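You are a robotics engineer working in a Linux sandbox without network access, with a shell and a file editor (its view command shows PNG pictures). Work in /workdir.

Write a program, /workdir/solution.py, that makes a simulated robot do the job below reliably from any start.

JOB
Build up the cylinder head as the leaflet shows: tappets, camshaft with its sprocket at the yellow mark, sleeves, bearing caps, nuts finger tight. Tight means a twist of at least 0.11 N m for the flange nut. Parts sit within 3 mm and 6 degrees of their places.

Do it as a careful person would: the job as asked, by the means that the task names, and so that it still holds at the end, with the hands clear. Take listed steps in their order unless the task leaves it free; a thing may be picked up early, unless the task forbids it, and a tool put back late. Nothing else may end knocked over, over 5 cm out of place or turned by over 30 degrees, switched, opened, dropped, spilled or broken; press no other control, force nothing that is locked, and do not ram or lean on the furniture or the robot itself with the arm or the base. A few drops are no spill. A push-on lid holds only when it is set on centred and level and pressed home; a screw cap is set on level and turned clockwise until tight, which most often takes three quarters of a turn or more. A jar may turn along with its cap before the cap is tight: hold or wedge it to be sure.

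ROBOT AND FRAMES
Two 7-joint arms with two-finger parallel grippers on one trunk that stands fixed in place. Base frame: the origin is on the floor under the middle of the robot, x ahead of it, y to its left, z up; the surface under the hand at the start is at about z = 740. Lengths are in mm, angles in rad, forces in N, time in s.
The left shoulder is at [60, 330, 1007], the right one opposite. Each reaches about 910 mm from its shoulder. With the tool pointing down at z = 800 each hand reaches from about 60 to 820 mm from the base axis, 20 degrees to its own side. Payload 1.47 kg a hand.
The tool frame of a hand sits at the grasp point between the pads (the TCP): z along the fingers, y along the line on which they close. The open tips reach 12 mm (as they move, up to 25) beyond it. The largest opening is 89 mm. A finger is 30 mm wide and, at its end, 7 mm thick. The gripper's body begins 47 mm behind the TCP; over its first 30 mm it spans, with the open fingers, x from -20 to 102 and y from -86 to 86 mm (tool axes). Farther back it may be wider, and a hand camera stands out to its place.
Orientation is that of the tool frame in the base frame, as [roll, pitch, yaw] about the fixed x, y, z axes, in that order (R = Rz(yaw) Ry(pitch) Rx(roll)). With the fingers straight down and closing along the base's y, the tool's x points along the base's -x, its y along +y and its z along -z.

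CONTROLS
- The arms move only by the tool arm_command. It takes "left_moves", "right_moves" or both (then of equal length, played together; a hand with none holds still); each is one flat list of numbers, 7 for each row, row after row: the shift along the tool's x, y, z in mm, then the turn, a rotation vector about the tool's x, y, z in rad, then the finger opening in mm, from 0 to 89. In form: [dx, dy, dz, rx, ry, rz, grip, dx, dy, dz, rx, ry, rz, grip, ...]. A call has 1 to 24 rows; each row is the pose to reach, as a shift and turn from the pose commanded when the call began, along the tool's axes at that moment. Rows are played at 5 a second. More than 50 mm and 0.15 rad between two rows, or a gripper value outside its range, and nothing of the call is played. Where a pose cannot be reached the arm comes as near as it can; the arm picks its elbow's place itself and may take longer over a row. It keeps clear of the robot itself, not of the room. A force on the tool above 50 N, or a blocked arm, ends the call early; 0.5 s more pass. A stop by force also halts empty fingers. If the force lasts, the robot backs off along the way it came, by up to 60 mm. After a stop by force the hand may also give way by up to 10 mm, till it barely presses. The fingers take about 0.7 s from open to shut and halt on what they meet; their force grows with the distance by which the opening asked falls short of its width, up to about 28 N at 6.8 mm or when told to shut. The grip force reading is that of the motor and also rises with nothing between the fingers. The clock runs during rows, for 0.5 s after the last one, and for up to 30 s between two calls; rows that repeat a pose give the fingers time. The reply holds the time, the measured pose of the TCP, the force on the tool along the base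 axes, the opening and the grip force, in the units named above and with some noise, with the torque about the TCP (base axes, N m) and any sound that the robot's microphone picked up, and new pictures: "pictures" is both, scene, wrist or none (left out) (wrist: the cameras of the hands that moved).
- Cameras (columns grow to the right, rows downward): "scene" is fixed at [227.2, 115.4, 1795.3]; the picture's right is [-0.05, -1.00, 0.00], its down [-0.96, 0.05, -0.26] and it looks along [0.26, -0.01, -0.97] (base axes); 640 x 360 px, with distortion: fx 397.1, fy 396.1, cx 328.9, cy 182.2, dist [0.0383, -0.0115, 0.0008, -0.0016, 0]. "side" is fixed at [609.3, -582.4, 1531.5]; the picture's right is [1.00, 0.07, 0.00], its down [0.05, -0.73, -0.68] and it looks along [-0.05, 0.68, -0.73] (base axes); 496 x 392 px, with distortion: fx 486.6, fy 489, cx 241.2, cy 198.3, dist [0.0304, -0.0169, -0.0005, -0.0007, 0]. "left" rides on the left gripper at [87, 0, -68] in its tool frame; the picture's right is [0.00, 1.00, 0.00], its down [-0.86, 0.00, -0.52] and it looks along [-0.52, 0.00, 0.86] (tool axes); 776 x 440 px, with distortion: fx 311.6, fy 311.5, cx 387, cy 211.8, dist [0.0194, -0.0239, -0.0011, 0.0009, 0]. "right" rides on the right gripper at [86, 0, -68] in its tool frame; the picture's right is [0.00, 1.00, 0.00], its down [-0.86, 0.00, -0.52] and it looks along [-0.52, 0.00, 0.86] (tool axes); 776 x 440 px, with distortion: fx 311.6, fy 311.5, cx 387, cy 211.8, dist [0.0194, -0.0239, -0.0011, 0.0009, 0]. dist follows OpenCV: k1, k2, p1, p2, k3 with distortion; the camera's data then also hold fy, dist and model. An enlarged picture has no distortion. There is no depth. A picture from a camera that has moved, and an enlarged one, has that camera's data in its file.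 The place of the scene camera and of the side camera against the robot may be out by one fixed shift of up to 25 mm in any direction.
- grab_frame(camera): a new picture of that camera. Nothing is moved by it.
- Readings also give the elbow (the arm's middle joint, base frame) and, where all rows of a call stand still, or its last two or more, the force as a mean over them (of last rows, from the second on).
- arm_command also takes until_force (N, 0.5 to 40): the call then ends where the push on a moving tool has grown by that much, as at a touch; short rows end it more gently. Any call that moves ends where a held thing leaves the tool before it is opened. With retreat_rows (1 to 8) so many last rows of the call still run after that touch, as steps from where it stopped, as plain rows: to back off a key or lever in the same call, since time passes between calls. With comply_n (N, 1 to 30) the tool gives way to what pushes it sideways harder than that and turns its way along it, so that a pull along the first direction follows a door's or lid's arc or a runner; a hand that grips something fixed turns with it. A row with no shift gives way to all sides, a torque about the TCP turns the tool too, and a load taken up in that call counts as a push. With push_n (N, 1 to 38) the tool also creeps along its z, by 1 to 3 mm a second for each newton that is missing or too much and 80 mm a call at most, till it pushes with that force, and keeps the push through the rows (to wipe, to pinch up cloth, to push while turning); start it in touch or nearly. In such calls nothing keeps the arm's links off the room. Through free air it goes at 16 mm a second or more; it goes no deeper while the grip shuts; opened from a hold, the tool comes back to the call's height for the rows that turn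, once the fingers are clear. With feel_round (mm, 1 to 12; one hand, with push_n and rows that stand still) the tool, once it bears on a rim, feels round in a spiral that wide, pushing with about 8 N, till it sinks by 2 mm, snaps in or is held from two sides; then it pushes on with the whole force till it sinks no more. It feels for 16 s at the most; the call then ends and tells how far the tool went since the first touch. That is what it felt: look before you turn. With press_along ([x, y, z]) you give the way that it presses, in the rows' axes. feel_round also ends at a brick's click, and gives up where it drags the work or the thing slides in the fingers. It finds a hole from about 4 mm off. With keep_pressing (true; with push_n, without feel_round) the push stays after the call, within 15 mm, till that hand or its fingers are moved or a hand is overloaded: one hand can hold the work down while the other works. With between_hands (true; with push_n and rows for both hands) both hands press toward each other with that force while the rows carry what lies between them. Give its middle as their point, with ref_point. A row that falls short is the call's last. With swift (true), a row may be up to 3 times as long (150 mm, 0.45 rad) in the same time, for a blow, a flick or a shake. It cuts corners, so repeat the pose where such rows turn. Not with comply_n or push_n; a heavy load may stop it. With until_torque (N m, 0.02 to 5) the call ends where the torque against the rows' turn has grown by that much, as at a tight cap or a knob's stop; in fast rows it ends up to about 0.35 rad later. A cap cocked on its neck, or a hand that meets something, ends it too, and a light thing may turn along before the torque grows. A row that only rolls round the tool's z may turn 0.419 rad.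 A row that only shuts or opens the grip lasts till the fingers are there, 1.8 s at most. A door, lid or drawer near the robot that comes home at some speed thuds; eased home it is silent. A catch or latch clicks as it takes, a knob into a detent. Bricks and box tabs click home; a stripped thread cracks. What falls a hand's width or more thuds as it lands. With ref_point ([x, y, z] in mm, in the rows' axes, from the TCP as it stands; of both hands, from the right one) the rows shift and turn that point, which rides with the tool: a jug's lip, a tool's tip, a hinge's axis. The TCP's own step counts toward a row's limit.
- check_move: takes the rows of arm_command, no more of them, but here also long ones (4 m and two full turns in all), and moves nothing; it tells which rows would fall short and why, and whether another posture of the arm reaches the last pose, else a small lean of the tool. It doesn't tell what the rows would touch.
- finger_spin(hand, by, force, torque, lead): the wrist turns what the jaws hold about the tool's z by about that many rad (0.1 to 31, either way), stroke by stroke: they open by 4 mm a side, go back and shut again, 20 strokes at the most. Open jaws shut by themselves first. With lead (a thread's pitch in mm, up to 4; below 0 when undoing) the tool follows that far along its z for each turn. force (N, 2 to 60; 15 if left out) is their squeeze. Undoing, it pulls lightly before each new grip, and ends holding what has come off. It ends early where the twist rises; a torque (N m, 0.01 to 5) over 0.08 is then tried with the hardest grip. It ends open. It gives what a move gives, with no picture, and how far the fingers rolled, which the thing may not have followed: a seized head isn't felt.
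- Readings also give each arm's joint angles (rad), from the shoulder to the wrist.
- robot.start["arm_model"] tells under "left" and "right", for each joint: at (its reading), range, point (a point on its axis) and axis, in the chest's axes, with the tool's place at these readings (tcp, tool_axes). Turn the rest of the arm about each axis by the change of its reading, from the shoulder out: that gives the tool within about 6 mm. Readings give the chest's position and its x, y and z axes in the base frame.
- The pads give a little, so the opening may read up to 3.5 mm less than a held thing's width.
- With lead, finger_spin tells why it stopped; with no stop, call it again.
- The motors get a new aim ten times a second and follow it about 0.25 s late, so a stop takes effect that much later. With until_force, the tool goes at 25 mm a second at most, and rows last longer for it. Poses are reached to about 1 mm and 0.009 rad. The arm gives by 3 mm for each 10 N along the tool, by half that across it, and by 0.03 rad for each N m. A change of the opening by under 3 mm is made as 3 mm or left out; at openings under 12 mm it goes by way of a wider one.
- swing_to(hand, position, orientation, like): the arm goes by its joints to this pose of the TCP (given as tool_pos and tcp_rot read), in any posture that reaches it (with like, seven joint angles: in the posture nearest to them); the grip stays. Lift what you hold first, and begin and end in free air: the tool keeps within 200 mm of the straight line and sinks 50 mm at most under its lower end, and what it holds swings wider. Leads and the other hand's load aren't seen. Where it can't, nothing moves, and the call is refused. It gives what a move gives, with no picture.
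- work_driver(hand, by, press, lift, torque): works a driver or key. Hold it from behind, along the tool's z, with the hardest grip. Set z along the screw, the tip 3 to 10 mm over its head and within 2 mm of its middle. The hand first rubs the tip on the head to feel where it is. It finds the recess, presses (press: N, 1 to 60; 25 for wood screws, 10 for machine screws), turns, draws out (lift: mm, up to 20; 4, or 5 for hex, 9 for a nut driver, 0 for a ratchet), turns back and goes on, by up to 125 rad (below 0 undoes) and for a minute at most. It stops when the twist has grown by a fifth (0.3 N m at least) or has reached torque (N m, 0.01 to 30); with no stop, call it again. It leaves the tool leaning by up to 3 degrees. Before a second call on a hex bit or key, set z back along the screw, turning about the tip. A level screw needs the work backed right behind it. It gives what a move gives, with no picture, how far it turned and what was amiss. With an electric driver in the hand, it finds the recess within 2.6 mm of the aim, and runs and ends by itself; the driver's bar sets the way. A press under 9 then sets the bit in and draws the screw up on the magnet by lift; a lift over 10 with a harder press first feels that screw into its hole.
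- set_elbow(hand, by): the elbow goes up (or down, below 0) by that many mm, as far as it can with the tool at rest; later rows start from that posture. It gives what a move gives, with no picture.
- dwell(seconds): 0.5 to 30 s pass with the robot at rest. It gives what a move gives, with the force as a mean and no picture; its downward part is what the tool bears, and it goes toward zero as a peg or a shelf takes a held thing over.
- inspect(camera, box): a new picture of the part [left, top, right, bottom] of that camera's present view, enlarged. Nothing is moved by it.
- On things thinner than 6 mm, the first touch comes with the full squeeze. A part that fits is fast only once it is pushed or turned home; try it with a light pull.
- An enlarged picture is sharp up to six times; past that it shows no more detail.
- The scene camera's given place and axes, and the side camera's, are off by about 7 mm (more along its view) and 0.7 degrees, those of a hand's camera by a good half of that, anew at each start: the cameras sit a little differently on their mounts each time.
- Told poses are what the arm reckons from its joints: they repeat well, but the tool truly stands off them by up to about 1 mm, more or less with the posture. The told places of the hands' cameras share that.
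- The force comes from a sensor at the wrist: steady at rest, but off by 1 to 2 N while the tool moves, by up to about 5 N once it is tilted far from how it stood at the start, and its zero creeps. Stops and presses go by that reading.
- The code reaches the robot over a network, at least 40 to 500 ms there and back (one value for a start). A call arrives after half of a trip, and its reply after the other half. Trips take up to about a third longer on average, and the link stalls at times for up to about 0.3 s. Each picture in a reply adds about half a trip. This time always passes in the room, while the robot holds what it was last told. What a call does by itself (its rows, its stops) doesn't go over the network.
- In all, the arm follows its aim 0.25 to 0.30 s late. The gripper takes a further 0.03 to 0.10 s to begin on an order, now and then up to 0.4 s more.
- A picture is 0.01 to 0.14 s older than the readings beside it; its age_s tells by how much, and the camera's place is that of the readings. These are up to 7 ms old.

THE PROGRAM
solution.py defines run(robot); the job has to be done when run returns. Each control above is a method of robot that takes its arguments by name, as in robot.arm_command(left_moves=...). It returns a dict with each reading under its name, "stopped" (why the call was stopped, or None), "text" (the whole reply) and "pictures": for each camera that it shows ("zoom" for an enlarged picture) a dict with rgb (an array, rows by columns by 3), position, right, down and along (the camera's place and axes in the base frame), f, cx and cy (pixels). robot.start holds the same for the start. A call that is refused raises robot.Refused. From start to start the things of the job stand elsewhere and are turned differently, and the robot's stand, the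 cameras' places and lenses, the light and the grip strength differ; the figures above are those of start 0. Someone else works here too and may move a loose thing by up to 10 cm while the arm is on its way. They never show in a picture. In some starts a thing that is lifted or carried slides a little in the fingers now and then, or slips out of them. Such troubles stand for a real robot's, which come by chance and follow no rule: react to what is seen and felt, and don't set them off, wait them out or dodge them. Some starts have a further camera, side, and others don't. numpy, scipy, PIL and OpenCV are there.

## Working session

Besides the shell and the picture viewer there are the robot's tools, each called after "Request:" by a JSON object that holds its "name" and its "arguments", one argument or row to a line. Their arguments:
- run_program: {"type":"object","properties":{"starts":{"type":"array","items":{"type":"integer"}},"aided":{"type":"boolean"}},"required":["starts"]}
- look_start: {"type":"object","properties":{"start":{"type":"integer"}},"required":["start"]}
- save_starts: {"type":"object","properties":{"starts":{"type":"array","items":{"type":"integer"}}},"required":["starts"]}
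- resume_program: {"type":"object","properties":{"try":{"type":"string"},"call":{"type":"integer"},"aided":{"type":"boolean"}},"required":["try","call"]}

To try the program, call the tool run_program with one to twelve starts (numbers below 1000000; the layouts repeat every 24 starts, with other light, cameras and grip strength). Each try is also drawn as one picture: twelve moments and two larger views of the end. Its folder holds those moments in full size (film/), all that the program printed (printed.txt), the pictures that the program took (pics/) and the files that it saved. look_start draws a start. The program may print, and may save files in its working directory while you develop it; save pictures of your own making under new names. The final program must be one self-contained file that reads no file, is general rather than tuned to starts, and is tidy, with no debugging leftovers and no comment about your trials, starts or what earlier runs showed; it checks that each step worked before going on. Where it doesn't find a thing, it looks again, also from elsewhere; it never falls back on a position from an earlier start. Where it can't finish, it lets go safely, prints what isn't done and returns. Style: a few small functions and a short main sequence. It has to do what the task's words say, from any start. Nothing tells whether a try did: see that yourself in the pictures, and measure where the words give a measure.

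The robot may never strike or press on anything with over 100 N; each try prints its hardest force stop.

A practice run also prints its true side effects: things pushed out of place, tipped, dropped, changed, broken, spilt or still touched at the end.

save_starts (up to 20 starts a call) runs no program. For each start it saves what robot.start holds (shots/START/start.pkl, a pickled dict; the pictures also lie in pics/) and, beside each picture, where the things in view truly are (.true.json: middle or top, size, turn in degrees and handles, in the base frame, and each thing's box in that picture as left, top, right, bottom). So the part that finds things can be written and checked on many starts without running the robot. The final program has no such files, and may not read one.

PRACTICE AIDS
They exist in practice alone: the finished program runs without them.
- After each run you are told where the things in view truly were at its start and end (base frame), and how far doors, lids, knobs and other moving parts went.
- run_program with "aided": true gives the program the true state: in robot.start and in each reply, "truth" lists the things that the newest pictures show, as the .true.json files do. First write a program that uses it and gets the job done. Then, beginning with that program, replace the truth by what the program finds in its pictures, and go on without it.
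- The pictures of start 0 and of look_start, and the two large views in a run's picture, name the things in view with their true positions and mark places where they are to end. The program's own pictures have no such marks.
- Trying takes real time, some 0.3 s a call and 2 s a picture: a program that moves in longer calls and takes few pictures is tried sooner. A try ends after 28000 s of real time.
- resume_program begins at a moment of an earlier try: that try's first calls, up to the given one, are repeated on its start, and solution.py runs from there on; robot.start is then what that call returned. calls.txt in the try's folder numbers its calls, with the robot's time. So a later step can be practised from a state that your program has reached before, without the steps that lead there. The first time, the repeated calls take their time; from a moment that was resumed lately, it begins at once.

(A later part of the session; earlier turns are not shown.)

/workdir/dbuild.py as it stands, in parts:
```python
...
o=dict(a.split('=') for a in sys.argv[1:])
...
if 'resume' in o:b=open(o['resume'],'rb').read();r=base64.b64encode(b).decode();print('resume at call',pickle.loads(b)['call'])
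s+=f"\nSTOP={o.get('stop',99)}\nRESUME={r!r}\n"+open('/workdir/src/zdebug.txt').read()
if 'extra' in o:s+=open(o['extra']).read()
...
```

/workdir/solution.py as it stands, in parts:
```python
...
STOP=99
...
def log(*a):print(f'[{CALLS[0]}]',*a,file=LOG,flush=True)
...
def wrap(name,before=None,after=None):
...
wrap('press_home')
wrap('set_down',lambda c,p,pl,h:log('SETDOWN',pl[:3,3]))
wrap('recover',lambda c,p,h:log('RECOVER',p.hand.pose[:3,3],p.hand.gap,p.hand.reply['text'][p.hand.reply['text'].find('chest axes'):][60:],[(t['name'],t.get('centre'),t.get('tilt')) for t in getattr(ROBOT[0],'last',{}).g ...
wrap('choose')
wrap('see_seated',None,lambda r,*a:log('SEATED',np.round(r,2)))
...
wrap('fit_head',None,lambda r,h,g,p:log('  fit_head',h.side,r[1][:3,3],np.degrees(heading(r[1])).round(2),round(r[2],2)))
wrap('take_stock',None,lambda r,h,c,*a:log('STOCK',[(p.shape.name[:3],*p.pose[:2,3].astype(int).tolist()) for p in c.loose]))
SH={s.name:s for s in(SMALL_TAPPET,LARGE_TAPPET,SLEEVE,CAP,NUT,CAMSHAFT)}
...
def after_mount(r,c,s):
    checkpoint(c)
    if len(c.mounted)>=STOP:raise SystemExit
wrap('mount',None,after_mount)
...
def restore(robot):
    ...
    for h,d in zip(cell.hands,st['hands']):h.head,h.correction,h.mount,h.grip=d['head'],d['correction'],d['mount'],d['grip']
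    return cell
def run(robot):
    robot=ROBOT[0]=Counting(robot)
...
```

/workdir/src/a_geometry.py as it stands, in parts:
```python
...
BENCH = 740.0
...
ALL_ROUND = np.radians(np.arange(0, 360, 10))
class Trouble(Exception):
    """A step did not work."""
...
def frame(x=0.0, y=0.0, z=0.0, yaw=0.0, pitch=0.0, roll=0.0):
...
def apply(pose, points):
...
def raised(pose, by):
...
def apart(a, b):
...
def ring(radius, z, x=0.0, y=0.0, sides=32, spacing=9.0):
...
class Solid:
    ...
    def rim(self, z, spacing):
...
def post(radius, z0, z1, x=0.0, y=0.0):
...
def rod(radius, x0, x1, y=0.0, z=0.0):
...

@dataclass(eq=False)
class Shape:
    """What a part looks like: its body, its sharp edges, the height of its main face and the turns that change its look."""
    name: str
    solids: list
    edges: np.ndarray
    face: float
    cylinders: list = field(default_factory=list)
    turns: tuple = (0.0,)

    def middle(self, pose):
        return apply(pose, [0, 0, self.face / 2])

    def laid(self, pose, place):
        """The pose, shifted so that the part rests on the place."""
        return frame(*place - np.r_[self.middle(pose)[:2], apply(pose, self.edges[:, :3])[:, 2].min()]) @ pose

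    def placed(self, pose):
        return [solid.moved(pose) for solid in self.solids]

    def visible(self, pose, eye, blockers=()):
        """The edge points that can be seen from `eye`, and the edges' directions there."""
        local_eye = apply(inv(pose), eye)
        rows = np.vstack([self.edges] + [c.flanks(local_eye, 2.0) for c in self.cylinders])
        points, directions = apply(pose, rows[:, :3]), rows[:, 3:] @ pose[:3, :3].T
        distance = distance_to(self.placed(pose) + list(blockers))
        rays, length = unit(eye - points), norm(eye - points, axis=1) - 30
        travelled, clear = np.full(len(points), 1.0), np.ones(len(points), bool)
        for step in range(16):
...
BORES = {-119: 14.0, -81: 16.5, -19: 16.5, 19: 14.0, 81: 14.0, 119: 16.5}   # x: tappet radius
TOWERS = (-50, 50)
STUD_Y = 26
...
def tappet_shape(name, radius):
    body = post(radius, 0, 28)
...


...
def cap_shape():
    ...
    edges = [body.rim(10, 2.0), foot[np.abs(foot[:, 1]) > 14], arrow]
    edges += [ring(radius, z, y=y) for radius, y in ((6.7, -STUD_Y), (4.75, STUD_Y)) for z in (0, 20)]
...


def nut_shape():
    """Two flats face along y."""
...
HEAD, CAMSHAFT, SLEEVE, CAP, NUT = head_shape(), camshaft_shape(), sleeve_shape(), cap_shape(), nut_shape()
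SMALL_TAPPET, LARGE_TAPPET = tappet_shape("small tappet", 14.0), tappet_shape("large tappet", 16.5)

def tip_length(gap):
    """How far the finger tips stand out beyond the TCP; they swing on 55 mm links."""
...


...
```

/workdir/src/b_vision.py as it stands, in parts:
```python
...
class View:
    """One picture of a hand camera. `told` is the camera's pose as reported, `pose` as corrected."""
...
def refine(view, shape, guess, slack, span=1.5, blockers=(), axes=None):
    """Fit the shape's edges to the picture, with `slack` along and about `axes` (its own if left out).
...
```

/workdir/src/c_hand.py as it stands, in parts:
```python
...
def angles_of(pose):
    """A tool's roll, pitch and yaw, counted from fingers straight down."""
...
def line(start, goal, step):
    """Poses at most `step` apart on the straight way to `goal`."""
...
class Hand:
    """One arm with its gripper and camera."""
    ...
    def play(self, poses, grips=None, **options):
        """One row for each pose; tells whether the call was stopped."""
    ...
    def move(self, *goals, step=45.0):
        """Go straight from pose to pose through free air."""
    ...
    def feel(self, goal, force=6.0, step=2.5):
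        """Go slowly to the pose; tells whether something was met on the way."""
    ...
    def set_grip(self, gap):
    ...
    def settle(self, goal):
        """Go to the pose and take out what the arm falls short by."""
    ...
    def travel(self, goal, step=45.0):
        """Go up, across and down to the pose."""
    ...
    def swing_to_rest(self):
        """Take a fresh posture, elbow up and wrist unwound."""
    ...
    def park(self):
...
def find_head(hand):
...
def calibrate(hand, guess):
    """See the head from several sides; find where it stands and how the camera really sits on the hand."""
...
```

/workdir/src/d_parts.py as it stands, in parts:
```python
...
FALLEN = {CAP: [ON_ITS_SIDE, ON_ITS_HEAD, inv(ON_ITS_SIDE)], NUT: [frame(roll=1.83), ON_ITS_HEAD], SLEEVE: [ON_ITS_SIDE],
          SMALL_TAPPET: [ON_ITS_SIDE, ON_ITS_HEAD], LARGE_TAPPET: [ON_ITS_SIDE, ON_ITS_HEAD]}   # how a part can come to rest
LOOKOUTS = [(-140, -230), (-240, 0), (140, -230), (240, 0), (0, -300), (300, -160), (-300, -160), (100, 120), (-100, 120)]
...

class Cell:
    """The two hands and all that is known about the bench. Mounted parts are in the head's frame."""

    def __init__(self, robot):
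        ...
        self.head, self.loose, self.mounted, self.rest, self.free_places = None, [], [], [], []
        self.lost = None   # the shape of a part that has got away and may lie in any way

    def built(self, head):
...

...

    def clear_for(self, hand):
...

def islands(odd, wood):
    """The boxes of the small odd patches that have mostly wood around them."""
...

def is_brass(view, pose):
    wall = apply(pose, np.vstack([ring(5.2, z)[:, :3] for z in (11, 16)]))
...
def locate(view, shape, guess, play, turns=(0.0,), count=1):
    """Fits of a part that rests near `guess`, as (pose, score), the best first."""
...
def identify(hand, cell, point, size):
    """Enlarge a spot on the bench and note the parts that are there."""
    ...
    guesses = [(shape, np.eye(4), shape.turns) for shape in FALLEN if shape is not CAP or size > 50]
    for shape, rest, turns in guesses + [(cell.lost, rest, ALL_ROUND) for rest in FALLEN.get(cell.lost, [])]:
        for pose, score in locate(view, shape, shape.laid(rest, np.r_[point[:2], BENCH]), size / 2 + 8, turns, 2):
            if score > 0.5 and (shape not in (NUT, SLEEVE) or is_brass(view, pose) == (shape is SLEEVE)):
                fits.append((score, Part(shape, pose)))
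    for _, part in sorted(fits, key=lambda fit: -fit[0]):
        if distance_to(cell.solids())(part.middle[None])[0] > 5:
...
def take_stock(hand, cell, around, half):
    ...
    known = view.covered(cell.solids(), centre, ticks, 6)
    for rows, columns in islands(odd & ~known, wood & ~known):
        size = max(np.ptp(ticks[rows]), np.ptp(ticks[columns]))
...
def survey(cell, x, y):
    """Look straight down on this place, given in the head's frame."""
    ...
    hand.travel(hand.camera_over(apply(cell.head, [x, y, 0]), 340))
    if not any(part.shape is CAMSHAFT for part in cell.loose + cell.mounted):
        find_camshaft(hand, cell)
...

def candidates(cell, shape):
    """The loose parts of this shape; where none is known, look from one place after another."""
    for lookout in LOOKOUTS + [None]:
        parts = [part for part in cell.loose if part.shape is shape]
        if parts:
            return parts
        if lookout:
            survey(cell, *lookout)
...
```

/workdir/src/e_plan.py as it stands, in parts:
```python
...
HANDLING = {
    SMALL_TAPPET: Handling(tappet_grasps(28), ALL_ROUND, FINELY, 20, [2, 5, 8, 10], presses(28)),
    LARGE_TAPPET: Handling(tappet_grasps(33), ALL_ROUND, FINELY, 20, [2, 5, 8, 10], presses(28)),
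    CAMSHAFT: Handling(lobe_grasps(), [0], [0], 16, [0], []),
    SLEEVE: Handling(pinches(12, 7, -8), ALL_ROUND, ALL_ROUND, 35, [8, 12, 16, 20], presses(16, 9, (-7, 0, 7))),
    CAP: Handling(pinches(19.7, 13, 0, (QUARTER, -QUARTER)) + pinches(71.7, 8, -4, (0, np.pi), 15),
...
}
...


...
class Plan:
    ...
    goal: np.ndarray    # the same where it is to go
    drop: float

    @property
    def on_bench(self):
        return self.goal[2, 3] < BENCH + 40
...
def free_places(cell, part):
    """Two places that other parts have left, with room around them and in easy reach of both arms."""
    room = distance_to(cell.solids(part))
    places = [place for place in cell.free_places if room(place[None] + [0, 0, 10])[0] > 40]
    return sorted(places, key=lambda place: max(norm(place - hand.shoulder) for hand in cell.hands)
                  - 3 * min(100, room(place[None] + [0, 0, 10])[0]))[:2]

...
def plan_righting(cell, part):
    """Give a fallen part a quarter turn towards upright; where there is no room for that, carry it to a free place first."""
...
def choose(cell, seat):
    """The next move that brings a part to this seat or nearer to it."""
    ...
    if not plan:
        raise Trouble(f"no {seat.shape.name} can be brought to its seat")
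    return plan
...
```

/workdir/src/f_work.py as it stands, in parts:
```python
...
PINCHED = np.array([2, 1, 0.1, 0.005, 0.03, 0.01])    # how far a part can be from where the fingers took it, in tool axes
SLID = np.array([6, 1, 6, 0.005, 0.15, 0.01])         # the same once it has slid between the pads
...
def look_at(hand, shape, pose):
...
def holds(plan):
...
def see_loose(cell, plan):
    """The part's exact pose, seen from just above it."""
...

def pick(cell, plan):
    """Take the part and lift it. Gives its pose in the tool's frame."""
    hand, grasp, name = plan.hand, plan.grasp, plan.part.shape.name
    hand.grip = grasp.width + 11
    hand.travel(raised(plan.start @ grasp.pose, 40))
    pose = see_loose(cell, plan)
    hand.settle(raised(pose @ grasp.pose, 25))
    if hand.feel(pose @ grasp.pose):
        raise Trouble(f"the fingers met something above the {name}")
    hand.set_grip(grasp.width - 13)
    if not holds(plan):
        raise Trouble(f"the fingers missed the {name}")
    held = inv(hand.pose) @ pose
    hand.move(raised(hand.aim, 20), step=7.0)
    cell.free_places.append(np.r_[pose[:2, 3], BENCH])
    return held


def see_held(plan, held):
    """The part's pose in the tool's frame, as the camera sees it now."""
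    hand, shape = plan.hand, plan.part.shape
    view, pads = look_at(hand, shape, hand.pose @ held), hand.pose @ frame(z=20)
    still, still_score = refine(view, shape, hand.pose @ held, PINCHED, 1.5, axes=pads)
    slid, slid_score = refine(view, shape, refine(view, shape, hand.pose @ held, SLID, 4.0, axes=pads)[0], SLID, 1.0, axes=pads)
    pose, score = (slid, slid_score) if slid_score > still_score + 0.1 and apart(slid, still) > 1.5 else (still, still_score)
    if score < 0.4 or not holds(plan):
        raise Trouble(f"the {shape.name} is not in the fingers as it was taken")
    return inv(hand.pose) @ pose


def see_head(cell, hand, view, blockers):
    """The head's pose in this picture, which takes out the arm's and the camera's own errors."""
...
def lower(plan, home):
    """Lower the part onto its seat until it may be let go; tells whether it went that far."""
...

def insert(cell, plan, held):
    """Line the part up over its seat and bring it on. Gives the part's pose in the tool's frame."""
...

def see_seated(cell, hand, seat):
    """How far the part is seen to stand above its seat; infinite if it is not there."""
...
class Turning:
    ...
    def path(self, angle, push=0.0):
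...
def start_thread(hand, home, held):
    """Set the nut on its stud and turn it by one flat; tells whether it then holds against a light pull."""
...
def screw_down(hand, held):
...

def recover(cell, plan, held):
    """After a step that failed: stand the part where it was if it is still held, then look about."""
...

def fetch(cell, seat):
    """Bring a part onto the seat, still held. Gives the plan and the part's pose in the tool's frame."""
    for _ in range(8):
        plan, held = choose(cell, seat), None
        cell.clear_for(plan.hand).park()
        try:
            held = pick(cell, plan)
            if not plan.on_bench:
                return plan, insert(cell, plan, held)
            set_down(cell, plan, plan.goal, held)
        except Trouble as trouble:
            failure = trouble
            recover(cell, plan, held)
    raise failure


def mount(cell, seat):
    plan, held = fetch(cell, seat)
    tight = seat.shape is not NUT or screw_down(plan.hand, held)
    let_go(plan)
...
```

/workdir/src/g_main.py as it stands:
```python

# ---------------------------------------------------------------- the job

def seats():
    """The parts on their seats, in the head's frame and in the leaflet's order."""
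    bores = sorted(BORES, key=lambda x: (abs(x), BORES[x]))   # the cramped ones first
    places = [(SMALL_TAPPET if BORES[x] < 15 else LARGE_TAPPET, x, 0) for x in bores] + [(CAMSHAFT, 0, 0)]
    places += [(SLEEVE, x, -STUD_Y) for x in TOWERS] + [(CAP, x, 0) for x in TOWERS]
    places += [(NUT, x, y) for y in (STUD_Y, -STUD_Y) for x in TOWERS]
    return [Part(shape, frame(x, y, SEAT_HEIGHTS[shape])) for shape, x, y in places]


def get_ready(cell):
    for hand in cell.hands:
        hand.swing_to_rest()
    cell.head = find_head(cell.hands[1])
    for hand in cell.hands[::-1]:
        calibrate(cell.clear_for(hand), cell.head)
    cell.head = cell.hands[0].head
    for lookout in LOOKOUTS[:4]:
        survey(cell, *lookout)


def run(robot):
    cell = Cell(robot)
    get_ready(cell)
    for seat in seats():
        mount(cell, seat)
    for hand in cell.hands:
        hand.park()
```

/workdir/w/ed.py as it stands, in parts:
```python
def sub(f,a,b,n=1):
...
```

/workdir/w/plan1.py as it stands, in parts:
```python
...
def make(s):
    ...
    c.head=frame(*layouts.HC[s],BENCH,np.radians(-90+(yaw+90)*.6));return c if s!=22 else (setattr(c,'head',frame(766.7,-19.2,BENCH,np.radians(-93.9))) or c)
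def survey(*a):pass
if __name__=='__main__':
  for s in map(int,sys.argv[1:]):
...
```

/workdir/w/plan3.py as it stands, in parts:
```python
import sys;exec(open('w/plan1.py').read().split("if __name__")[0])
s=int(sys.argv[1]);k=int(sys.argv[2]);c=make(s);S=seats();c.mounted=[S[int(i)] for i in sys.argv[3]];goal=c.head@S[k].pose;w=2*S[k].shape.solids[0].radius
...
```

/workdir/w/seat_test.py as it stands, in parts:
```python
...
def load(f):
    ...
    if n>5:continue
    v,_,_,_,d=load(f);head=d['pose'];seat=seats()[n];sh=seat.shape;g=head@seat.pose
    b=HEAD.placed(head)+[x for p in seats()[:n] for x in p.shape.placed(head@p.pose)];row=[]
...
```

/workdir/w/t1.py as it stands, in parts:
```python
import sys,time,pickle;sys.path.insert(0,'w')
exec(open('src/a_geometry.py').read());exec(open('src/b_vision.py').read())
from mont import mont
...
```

```bash
cd /workdir && grep -e TIP -e PICK -e TRUTH -e 'fit ' -e stopped runs/026_start0/log.txt | cut -c1-190; python3 - <<'E'
import pickle,cv2,numpy as np
P=pickle.load(open('/workdir/runs/026_start0/pics.pkl','rb'))
ims=[p['pic']['rgb'][40:400,208:568,::-1] for p in P[1::2]]
import glob
for f in sorted(glob.glob('/workdir/runs/026_start0/v*see_held.jpg')):ims.append(cv2.imread(f)[40:400,208:568])
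while len(ims)%5:ims.append(ims[0]*0)
cv2.imwrite('/workdir/w/m.png',np.vstack([np.hstack(ims[i:i+5]) for i in range(0,len(ims),5)]))
E
```

```text
[50] TIP large tappet 94 18.599015058017002 3.730736494064331
[52] PICK large tappet right at [ 499.39 -144.06] [ -0. -57. 108.] -> [ 253. -278.] [-0. 33. 10.] drop 8 comfort 47 98 t 124
[62]   fit see_held large tappet d [-1.07  0.97  0.05  0.01 -0.9   0.03] score 0.96
[62]   fit see_held large tappet d [-1.49  1.03  0.8   0.01  0.81  0.04] score 0.97
[62]   fit see_held large tappet d [-0.    0.    0.04  0.    0.23  0.02] score 1.00
[64]   play <genexpr> r 20 err [-0.22  0.67  4.73] z 768.8 F [ 0.  -0.4  0.5] T [ 0.03 -0.03 -0.02] gap 32.9 stopped in row 19 (right hand): the force on the tool changed by as much as 
[68] TRUTH [ 419.79 -167.57  756.34] [([421.0, -168.0, 757.0], 90)]
[69] TRUTH [ 419.79 -167.57  756.34] [([421.0, -168.0, 757.0], 90)]
[69] TIP large tappet 108 25.986109218040795 0.48710060119628906
[71] PICK large tappet left at [ 406. -170.] [ -0. -57.  10.] -> [ 254. -264.] [-0. 33. 60.] drop 4 comfort 39 37 t 194
[81]   fit see_held large tappet d [ 0.17 -0.46 -0.   -0.02  0.23  0.05] score 0.83
[81]   fit see_held large tappet d [ 0.25 -0.45 -0.09 -0.03  0.3   0.07] score 0.86
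[81]   fit see_held large tappet d [-0.02 -0.02  0.02 -0.03 -0.    0.07] score 0.86
[83]   play <genexpr> l 20 err [ 0.67 -0.04  4.4 ] z 772.1 F [-0.8 -0.2  0.2] T [ 0.   -0.09  0.07] gap 32.9 stopped in row 20 (left hand): the force on the tool changed by as much as  
[87] TRUTH [ 420.  -170.   753.6] [([421.0, -171.0, 754.0], 180)]
[88] TRUTH [ 420.  -170.   753.6] [([421.0, -171.0, 754.0], 180)]
[88] TIP small tappet 94 19.9253299927633 3.5060160160064697
[90] PICK small tappet left at [467.5  260.61] [ -0. -57.  70.] -> [-207. -285.] [ -0.  33. -10.] drop 8 comfort 41 94 t 271
[101]   fit see_held small tappet d [ 0.34  0.34 -0.    0.01  1.66  0.04] score 0.47
[101]   fit see_held small tappet d [ 1.28  0.25 -0.94 -0.    2.66 -0.01] score 0.80
[101]   fit see_held small tappet d [ 0.01  0.    0.02 -0.    0.13 -0.02] score 0.85
[104]   play <genexpr> l 20 err [ 0.29 -0.29  6.5 ] z 769.1 F [-0.9 -0.2 -0.5] T [ 0.03 -0.04 -0.02] gap 28.1 stopped in row 18 (left hand): the force on the tool changed by as much as  
[108] TRUTH [399.79 287.57 753.87] [([401.0, 289.0, 754.0], 90)]
[109] TRUTH [399.79 287.57 753.87] [([401.0, 289.0, 754.0], 90)]
[109] TIP sleeve 70 26.24822702413498 2.3952982425689697
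[111] PICK sleeve left at [554.26 276.76] [ -0. -57. -90.] -> [-203. -139.] [-0. 33. 30.] drop 16 comfort 47 96 t 341
[122]   fit see_held sleeve d [ 0.65 -0.19  0.01  0.01  0.01  0.05] score 0.86
[122]   fit see_held sleeve d [ 0.13 -0.2   0.51  0.   -0.24  0.02] score 0.86
[122]   fit see_held sleeve d [ 0.08  0.01 -0.08  0.    0.05  0.01] score 0.88
[124]   play <genexpr> l 20 err [ 0.4  -0.35 27.74] z 782.3 F [-0.7  0.2 -0.1] T [-0.01 -0.06  0.04] gap 11.5 stopped in row 3 (left hand): the force on the tool changed by as much as w 
[128] TRUTH [538.93 294.   745.94] [([549.0, 313.0, 748.0], 0), ([539.0, 292.0, 746.0], 90)]
[129] TRUTH [538.93 294.   745.94] [([549.0, 313.0, 748.0], 0), ([539.0, 292.0, 746.0], 90)]
[129] TIP bearing cap 78 26.28942615633199 0.6839220523834229
[131] PICK bearing cap left at [614.84 351.15] [-0. 33. 59.] -> [-241.  -60.] [ -0. -57. -80.] drop 16 comfort 73 47 t 407
[141]   fit see_held bearing cap d [ 1.83 -0.43  0.   -0.04  5.89  0.12] score 0.83
[141]   fit see_held bearing cap d [ 2.56 -0.36 -0.54 -0.04  6.11  0.12] score 0.83
[141]   fit see_held bearing cap d [ 0.27  0.06 -0.22  0.    0.03  0.02] score 0.83
[144]   play <genexpr> l 20 err [ 0.04 -0.   14.21] z 763.2 F [-0.8  0.1  0.3] T [ 0.01 -0.07  0.08] gap 72.0 stopped in row 12 (left hand): the force on the tool changed by as much as  
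[148] TRUTH [608.26 339.85 749.85] [([610.0, 336.0, 750.0], 90)]
[149] TRUTH [608.26 339.85 749.85] [([610.0, 336.0, 750.0], 90)]
[149] TIP nut 0 inf 0.0054891109466552734
```

View /workdir/w/m.png

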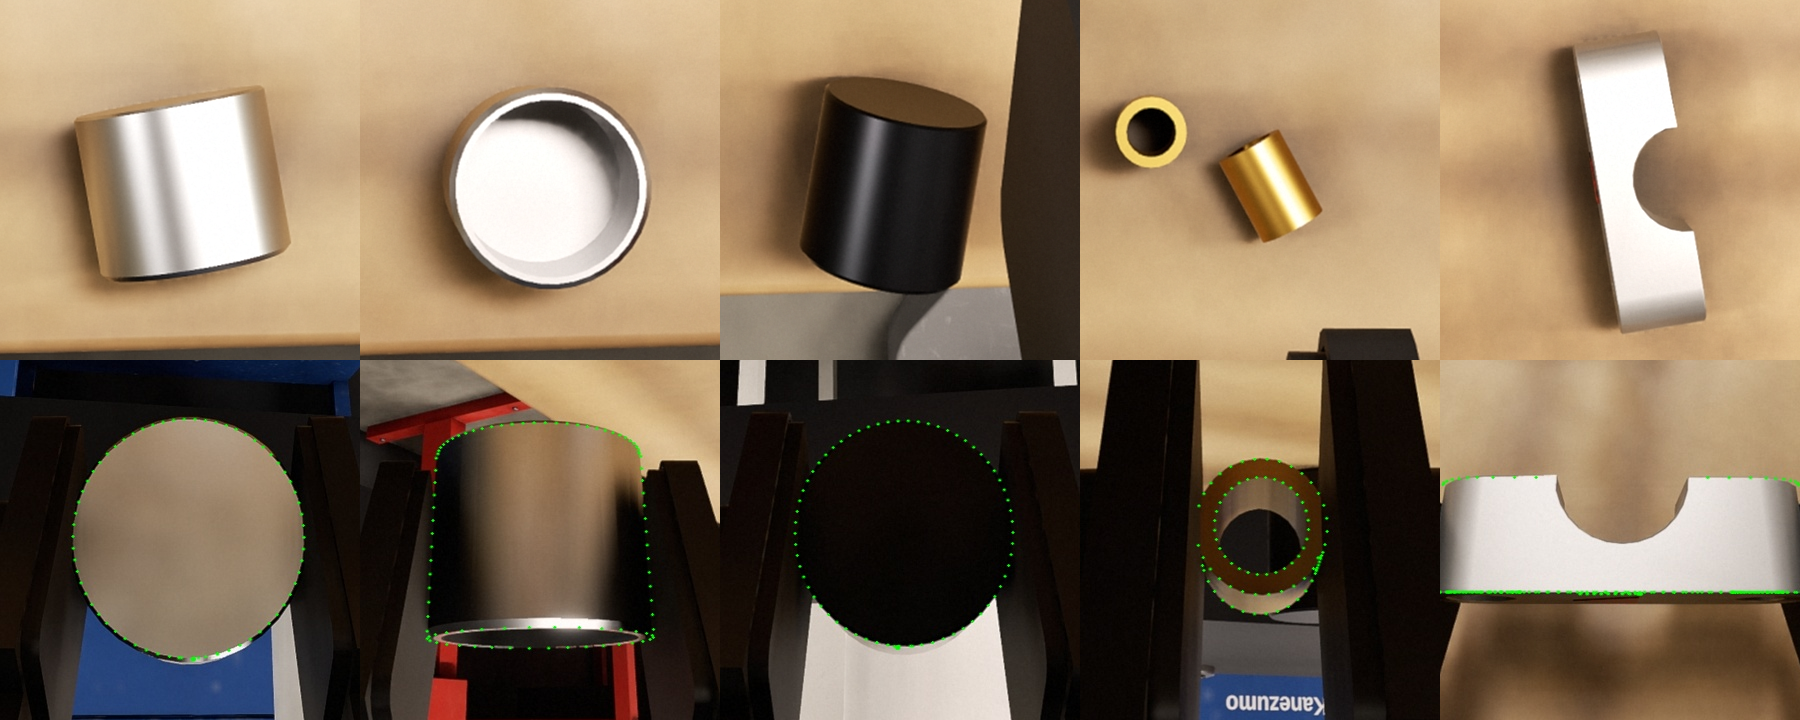

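```bash
cd /workdir && python3 - <<'E'
exec(open('/workdir/w/ed.py').read())
sub('a_geometry.py','''    body = post(radius, 0, 28)
    return Shape(name, [body], np.vstack([ring(radius - 0.2, 27.6, sides=64), ring(radius, 0)]), 28, [body])
''','''    """Closed at the top and hollow from below."""
    body = post(radius, 0, 28)
    edges = [ring(radius - 0.2, 27.6, sides=64), ring(radius, 1), ring(radius - 2, 0, sides=64)]
    return Shape(name, [body], np.vstack(edges), 28, [body])
''')
sub('a_geometry.py','''    edges += [ring(radius, z, y=y) for radius, y in ((6.7, -STUD_Y), (4.75, STUD_Y)) for z in (0, 20)]
    return Shape("bearing cap", [body], np.vstack(edges), 20, turns=np.radians(np.arange(0, 360, 6)))''',
'''    edges += [ring(radius, z, y=y) for radius, y in ((6.7, -STUD_Y), (4.75, STUD_Y)) for z in (0, 20)]
    notches = rod(12, -9.85, 9.85, z=-0.6)
    edges += [rim[rim[:, 2] > 0] for rim in (notches.rim(-9.85, 2.0), notches.rim(9.85, 2.0))]
    ends = [post(9.85, 0, 20, y=y) for y in (-STUD_Y, STUD_Y)]
    return Shape("bearing cap", [body], np.vstack(edges), 20, ends, np.radians(np.arange(0, 360, 6)))''')
s=open('/workdir/src/a_geometry.py').read()
a=s.index('def tip_length')
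s=s[:a]+'''@dataclass(eq=False)
class Part:
    shape: Shape
    pose: np.ndarray

    @property
    def solids(self):
        return self.shape.placed(self.pose)

    @property
    def middle(self):
        return self.shape.middle(self.pose)

    @property
    def upright(self):
        return self.pose[2, 2] > 0.9


SEATS = [   # in the head's frame and in the leaflet's order; of the tappets, the cramped ones come first
    *(Part(SMALL_TAPPET if BORES[x] < 15 else LARGE_TAPPET, frame(x, 0, 61)) for x in (19, -19, 81, -81, -119, 119)),
    Part(CAMSHAFT, frame(0, 0, 110)),
    *(Part(SLEEVE, frame(x, -STUD_Y, 105)) for x in TOWERS),
    *(Part(CAP, frame(x, 0, 111)) for x in TOWERS),
    *(Part(NUT, frame(x, y, 131)) for y in (STUD_Y, -STUD_Y) for x in TOWERS),
]


'''+s[a:]
open('/workdir/src/a_geometry.py','w').write(s)
sub('e_plan.py','''SEAT_HEIGHTS = {SMALL_TAPPET: 61, LARGE_TAPPET: 61, CAMSHAFT: 110, SLEEVE: 105, CAP: 111, NUT: 131}
''','')
s=open('/workdir/src/d_parts.py').read()
a=s.index('@dataclass(eq=False)\nclass Part');b=s.index('class Cell')
s=s[:a]+s[b:]
a=s.index('def islands');b=s.index('def is_brass')
s=s[:a]+'''def islands(odd, wood, least):
    """The boxes of the small odd patches that have at least this share of wood around them."""
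    patches, _ = label(cv2.morphologyEx(odd.astype(np.uint8), cv2.MORPH_CLOSE, None))
    for number, box in enumerate(find_objects(patches), 1):
        patch = (patches == number).astype(np.uint8)
        if patch.sum() > 20 and all(0 < side.start and side.stop < min(len(odd), side.start + 80) for side in box):
            shore = cv2.dilate(patch, None, iterations=7) > cv2.dilate(patch, None, iterations=2)
            if wood[shore].mean() > least:
                yield box


'''+s[b:]
a=s.index('def candidates')
s=s[:a]+'''def candidates(cell, shape):
    """The loose parts of this shape; while one is missing, look from one place after another."""
    for lookout in LOOKOUTS:
        if cell.misses(shape):
            survey(cell, *lookout)
    return [part for part in cell.loose if part.shape is shape]
'''
open('/workdir/src/d_parts.py','w').write(s)
sub('d_parts.py','''        self.lost = None   # the shape of a part that has got away and may lie in any way
''','''
    def misses(self, shape):
        return sum(part.shape is shape for part in self.loose + self.mounted) < sum(seat.shape is shape for seat in SEATS)

    def lost(self):
        """The shapes of the parts that may have fallen."""
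        return [shape for shape in FALLEN if self.free_places and self.misses(shape)]
''')
sub('d_parts.py','''    for shape, rest, turns in guesses + [(cell.lost, rest, ALL_ROUND) for rest in FALLEN.get(cell.lost, [])]:
        for pose, score in locate(view, shape, shape.laid(rest, np.r_[point[:2], BENCH]), size / 2 + 8, turns, 2):
            if score > 0.5 and (shape not in (NUT, SLEEVE) or is_brass(view, pose) == (shape is SLEEVE)):
                fits.append((score, Part(shape, pose)))
''','''    for shape, rest, turns in guesses + [(shape, rest, ALL_ROUND) for shape in cell.lost() for rest in FALLEN[shape]]:
        for pose, score in locate(view, shape, shape.laid(rest, np.r_[point[:2], BENCH]), size / 2 + 8, turns, 2):
            DEBUG("    ident", shape.name, shape.middle(pose).round(), pose[:3, 2].round(1), "%.2f" % score, len(shape.visible(pose, view.eye)[0])) if score > 0.4 and cell.lost() else 0
            if score > 0.5 and (shape not in (NUT, SLEEVE) or is_brass(view, pose) == (shape is SLEEVE)):
                fits.append((score ** 2 * len(shape.visible(pose, view.eye)[0]), Part(shape, pose)))
''')
sub('d_parts.py','islands(odd & ~known, wood & ~known)','islands(odd & ~known, wood & ~known, 0.25 if cell.lost() else 0.62)')
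sub('d_parts.py','    if not any(part.shape is CAMSHAFT for part in cell.loose + cell.mounted):','    if cell.misses(CAMSHAFT):')
sub('e_plan.py','''    drop: float

''','''    drop: float
    held: np.ndarray = None   # the part's pose in the tool's frame, once it is taken

''')
sub('e_plan.py','''raise Trouble(f"no {seat.shape.name} can be brought to its seat")''','''raise Trouble(f"no {seat.shape.name} was found where it can be taken")''')
sub('e_plan.py','''    return sorted(places, key=lambda place: max(norm(place - hand.shoulder) for hand in cell.hands)
                  - 3 * min(100, room(place[None] + [0, 0, 10])[0]))[:2]''','''    handy = apply(cell.head, [0, -190, 0])
    return sorted(places, key=lambda place: norm((place - handy) * [2, 0.5, 0]) - min(100, room(place[None] + [0, 0, 10])[0]))[:2]''')
sub('e_plan.py','with room around them and in easy reach of both arms','with room around them and well away from the edge of the bench')
s=open('/workdir/src/f_work.py').read()
a=s.index('def pick(');b=s.index('def see_head')
s=s[:a]+'''def pick(cell, plan):
    """Take the part and lift it."""
    hand, grasp, name = plan.hand, plan.grasp, plan.part.shape.name
    hand.grip = grasp.width + 11
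    hand.travel(raised(plan.start @ grasp.pose, 40))
    plan.start = see_loose(cell, plan)
    hand.settle(raised(plan.start @ grasp.pose, 25))
    if hand.feel(plan.start @ grasp.pose):
        raise Trouble(f"the fingers met something above the {name}")
    hand.set_grip(grasp.width - 13)
    if not holds(plan):
        raise Trouble(f"the fingers missed the {name}")
    plan.held = inv(hand.pose) @ plan.start
    cell.free_places.append(np.r_[plan.part.middle[:2], BENCH])
    hand.move(raised(hand.aim, 20), step=7.0)


def see_held(plan):
    """Measure how the part sits in the fingers now."""
    hand, shape = plan.hand, plan.part.shape
    view = look_at(hand, shape, hand.pose @ plan.held)
    guess, pads = hand.pose @ plan.held, hand.pose @ frame(z=20)
    still, still_score = refine(view, shape, guess, PINCHED, 1.5, axes=pads)
    slid, slid_score = refine(view, shape, refine(view, shape, guess, SLID, 4.0, axes=pads)[0], SLID, 1.0, axes=pads)
    pose, score = (slid, slid_score) if slid_score > still_score + 0.1 and apart(slid, still) > 1.5 else (still, still_score)
    if score < 0.38 or not holds(plan):
        raise Trouble(f"the {shape.name} is not in the fingers as it was taken")
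    plan.held = inv(hand.pose) @ pose


'''+s[b:]
a=s.index('def insert(');b=s.index('def see_seated')
s=s[:a]+'''def insert(cell, plan):
    """Line the part up over its seat and bring it on."""
    hand, shape = plan.hand, plan.part.shape
    seat, entry = inv(cell.head) @ plan.goal, HANDLING[shape].entry
    hand.travel(raised(hand.head @ seat, entry + 10) @ inv(plan.held), 30.0)
    for _ in range(3):
        see_held(plan)
        head = see_head(cell, hand, hand.look(apply(plan.goal, [0, 0, entry]), 220), shape.placed(hand.pose @ plan.held))
        home = head @ seat @ inv(plan.held)
        hand.settle(raised(home, entry + 3))
        if start_thread(hand, home, plan.held) if shape is NUT else lower(plan, home):
            return
        hand.move(raised(hand.aim, home[2, 3] + entry + 10 - hand.aim[2, 3]), raised(home, entry + 10), step=7.0)
    raise Trouble(f"the {shape.name} does not go onto its seat")


def let_go(plan):
    plan.hand.set_grip(plan.grasp.width + 7)
    plan.hand.move(raised(plan.hand.aim, 45), step=10.0)


def set_down(cell, plan, place):
    """Put the part down at this place on the bench if it is still held, open the fingers and see how things lie."""
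    hand = plan.hand
    try:
        if plan.held is not None and holds(plan):
            hand.travel(raised(place, 25) @ inv(plan.held), 30.0)
            hand.feel(raised(place, -8) @ inv(plan.held), 3.0, 1.5)
    except Trouble:
        if holds(plan):
            raise
    let_go(plan)
    survey(cell, *apply(inv(cell.head), hand.pose[:3, 3])[:2] - 40)


'''+s[b:]
a=s.index('def recover(');b=s.index('def mount(')
s=s[:a]+'''def fetch(cell, seat):
    """Bring a part onto the seat, still held; after a step that failed, look about and begin again."""
    for _ in range(14):
        plan = choose(cell, seat)
        cell.clear_for(plan.hand).park()
        try:
            pick(cell, plan)
            if not plan.on_bench:
                insert(cell, plan)
                return plan
        except Trouble:
            plan.goal = plan.start
        set_down(cell, plan, plan.goal)
    raise Trouble(f"no {seat.shape.name} could be brought onto its seat")


'''+s[b:]
s=s.replace("plan, held = fetch(cell, seat)","plan = fetch(cell, seat)").replace("screw_down(plan.hand, held)","screw_down(plan.hand, plan.held)")
s=s.replace('''def set_down(cell, plan, place):
    """Put the part down at this place on the bench if it is still held, open the fingers and see how things lie."""
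    hand = plan.hand
''','''def set_down(cell, plan):
    """Put the part down at its goal on the bench if it is still held, open the fingers and see how things lie."""
    hand, place = plan.hand, plan.goal
''').replace("set_down(cell, plan, plan.goal)","set_down(cell, plan)")
open('/workdir/src/f_work.py','w').write(s)
open('/workdir/src/g_main.py','w').write('''
# ---------------------------------------------------------------- the job

def get_ready(cell):
    for hand in cell.hands:
        hand.swing_to_rest()
    cell.head = find_head(cell.hands[1])
    for hand in cell.hands[::-1]:
        calibrate(cell.clear_for(hand), cell.head)
    cell.head = cell.hands[0].head
    for lookout in LOOKOUTS[:4]:
        survey(cell, *lookout)


def withdraw(hand):
    """Put down what is still held, right below, and take the hand away."""
    if hand.gap > hand.grip + 3:
        hand.feel(raised(hand.aim, BENCH + 20 - hand.aim[2, 3]), 4.0)
        hand.set_grip(hand.gap + 7)
    hand.park()


def run(robot):
    cell = Cell(robot)
    try:
        get_ready(cell)
        for seat in SEATS:
            mount(cell, seat)
    except (Trouble, robot.Refused) as trouble:
        print(f"Stopped: {trouble}. Not done:", ", ".join(seat.shape.name for seat in SEATS[len(cell.mounted):]))
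    for hand in cell.hands:
        try:
            withdraw(hand)
        except (Trouble, robot.Refused) as trouble:
            print(f"The {hand.side} hand is not clear: {trouble}")
''')
s=open('/workdir/src/zdebug.txt').read()
s=s.replace("seats()[","SEATS[")
s=s.replace("wrap('set_down',lambda c,p,pl,h:log('SETDOWN',pl[:3,3]))\n","")
a=s.index("wrap('recover'");b=s.index("wrap('choose')")
s=s[:a]+'''def truth(name):return [(t.get('centre'),t.get('tilt')) for t in getattr(ROBOT[0],'last',{}).get('truth',[]) if t['name'].endswith(name)]
wrap('set_down',lambda c,p:log('SETDOWN',p.goal[:3,3],'hand',p.hand.pose[:3,3],p.hand.gap,truth(p.part.shape.name)),lambda r,c,p:log('AFTER',truth(p.part.shape.name)))
'''+s[b:]
s=s.replace("(p.shape.name[:3],*p.pose[:2,3].astype(int).tolist()) for p in c.loose]","(p.shape.name[:3]+('' if p.upright else '~%.0f'%p.pose[2,2]),*p.middle[:2].astype(int).tolist()) for p in c.loose]")
s=s.replace("if len(c.mounted)>=STOP:raise SystemExit","if len(c.mounted)>=STOP:raise SystemExit")
s=s.replace("    return cell\ndef run","    return cell\n"+'''
_move=Hand.move;RNG=np.random.default_rng()
def dropping_move(self,*goals,step=45.0):
    f=sys._getframe(2)
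    if f.f_code.co_name=='insert' and sys._getframe(1).f_code.co_name=='travel':
        n=len(f.f_locals['cell'].mounted)
        if n in DROPS:
            DROPS.remove(n);path=[pose for start,goal in zip((self.aim,*goals),goals) for pose in line(start,goal,step)][:24]
            k=int(RNG.integers(2,len(path)-2));log('TESTDROP row',k,'of',len(path),path[k][:3,3]);print('TESTDROP',n,k,len(path))
            self.play(path[:k+2],[self.grip]*(k-1)+[self.gap+8]*3);self.set_grip(0);raise Trouble('test drop')
    return _move(self,*goals,step=step)
if DROPS:Hand.move=dropping_move
def run''')
open('/workdir/src/zdebug.txt','w').write(s)
s=open('/workdir/dbuild.py').read()
s=s.replace('''STOP={o.get('stop',99)}''','''DROPS=[{o.get('drops','')}]\\nSTOP={o.get('stop',99)}''')
open('/workdir/dbuild.py','w').write(s)
for f in('plan1','plan2','plan3','seat_test'):
    s=open(f'/workdir/w/{f}.py').read().replace('seats()','SEATS');open(f'/workdir/w/{f}.py','w').write(s)
E
cat > w/t_fall.py <<'E'
import sys;exec(open('w/plan1.py').read().split("if __name__")[0].replace('def survey(*a):pass',''))
DEBUG=print
P=pickle.load(open('runs/026_start0/pics.pkl','rb'));SH={s.name:s for s in FALLEN}
class H:
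    def look(s,*a):return s.v
for p in P[1::2]:
    h=H();h.v=View(p['pic'],p['corr']);c=make(0);sh=SH[p['shape']];c.free_places=[np.array([450,50,BENCH]),np.array([467,-10,BENCH])];c.loose=[q for q in c.loose if q.shape is not sh and norm(q.middle[:2]-[450,20])>50]
    c.lost=lambda:[sh];n=len(c.loose);t=time.time()
    print('==',sh.name,sh.middle(p['pose']),p['pose'][:3,2]);identify(h,c,sh.middle(p['pose']),60 if sh is CAP else 30)
    print([(q.shape.name,q.middle,q.pose[:3,2]) for q in c.loose[n:]],'t%.1f'%(time.time()-t))
    for q in c.loose[n:]:
        if not q.upright:
            pl=plan_righting(c,q);print('  plan',pl and (pl.hand.side,np.degrees(angles_of(pl.start@pl.grasp.pose)),np.degrees(angles_of(pl.goal@pl.grasp.pose)),pl.drop,pl.goal[:3,2]),'t%.1f'%(time.time()-t))
E
python3 w/t_fall.py
```

```text
== large tappet [ 419.8 -167.6  756.3] [1.  0.2 0. ]
    ident sleeve [ 407. -159.  748.] [0. 0. 1.] 0.42 97
    ident large tappet [ 420. -167.  756.] [1.  0.2 0. ] 0.99 87
[('large tappet', array([ 420.2, -167.3,  756.3]), array([1. , 0.2, 0. ]))] t1.6
  plan ('right', array([-0. , 33. , 10.1]), array([  0., -57., -30.]), 12, array([-0., -0.,  1.])) t3.2
== large tappet [ 420.  -170.   753.6] [ 0.  0. -1.]
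    ident small tappet [ 422. -167.  754.] [0. 0. 1.] 0.60 106
    ident large tappet [ 420. -170.  754.] [0. 0. 1.] 0.69 104
[('large tappet', array([ 420.4, -169.6,  754. ]), array([0., 0., 1.]))] t1.5
== small tappet [399.8 287.6 753.9] [ 1.  -0.2  0. ]
    ident small tappet [401. 289. 754.] [ 1.  -0.2  0. ] 0.75 109
[('small tappet', array([400.6, 289.4, 753.9]), array([ 1. , -0.2,  0. ]))] t1.5
  plan ('left', array([ -0. ,  33. , -10.1]), array([  0., -57.,  40.]), 4, array([-0.,  0.,  1.])) t2.3
== sleeve [538.9 294.  745.9] [0.9 0.5 0. ]
    ident sleeve [548. 314. 748.] [0. 0. 1.] 0.91 96
    ident sleeve [538. 293. 746.] [0.9 0.5 0. ] 0.87 108
    ident sleeve [544. 286. 746.] [-0.5  0.9  0. ] 0.54 114
[('sleeve', array([538.4, 292.8, 745.9]), array([0.9, 0.5, 0. ])), ('sleeve', array([548.4, 314. , 748. ]), array([0., 0., 1.]))] t1.2
  plan ('left', array([-0. , -0. , 28.2]), array([ -0.,  -0., -90.]), 4, array([ 0., -1.,  0.])) t1.3
== bearing cap [608.3 339.8 749.9] [-0.2  1.   0. ]
    ident bearing cap [609. 336. 750.] [-0.2  1.   0. ] 0.60 252
    ident bearing cap [609. 336. 750.] [-0.2  1.   0. ] 0.59 253
    ident bearing cap [584. 332. 750.] [-0.2  1.   0. ] 0.45 252
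    ident bearing cap [584. 332. 750.] [-0.2  1.   0. ] 0.42 254
    ident bearing cap [606. 336. 750.] [-0.  0. -1.] 0.46 204
    ident bearing cap [609. 336. 750.] [-0.2  1.   0. ] 0.60 252
    ident bearing cap [609. 336. 750.] [-0.2  1.   0. ] 0.59 253
    ident bearing cap [584. 332. 750.] [-0.2  1.   0. ] 0.45 252
    ident bearing cap [584. 332. 750.] [-0.2  1.   0. ] 0.42 254
[('bearing cap', array([608.5, 336. , 749.9]), array([-0.2,  1. ,  0. ]))] t3.8
  plan ('left', array([ -0. , -57. , -80.8]), array([  -0.,   33., -100.]), 12, array([ 0., -0.,  1.])) t5.5
```

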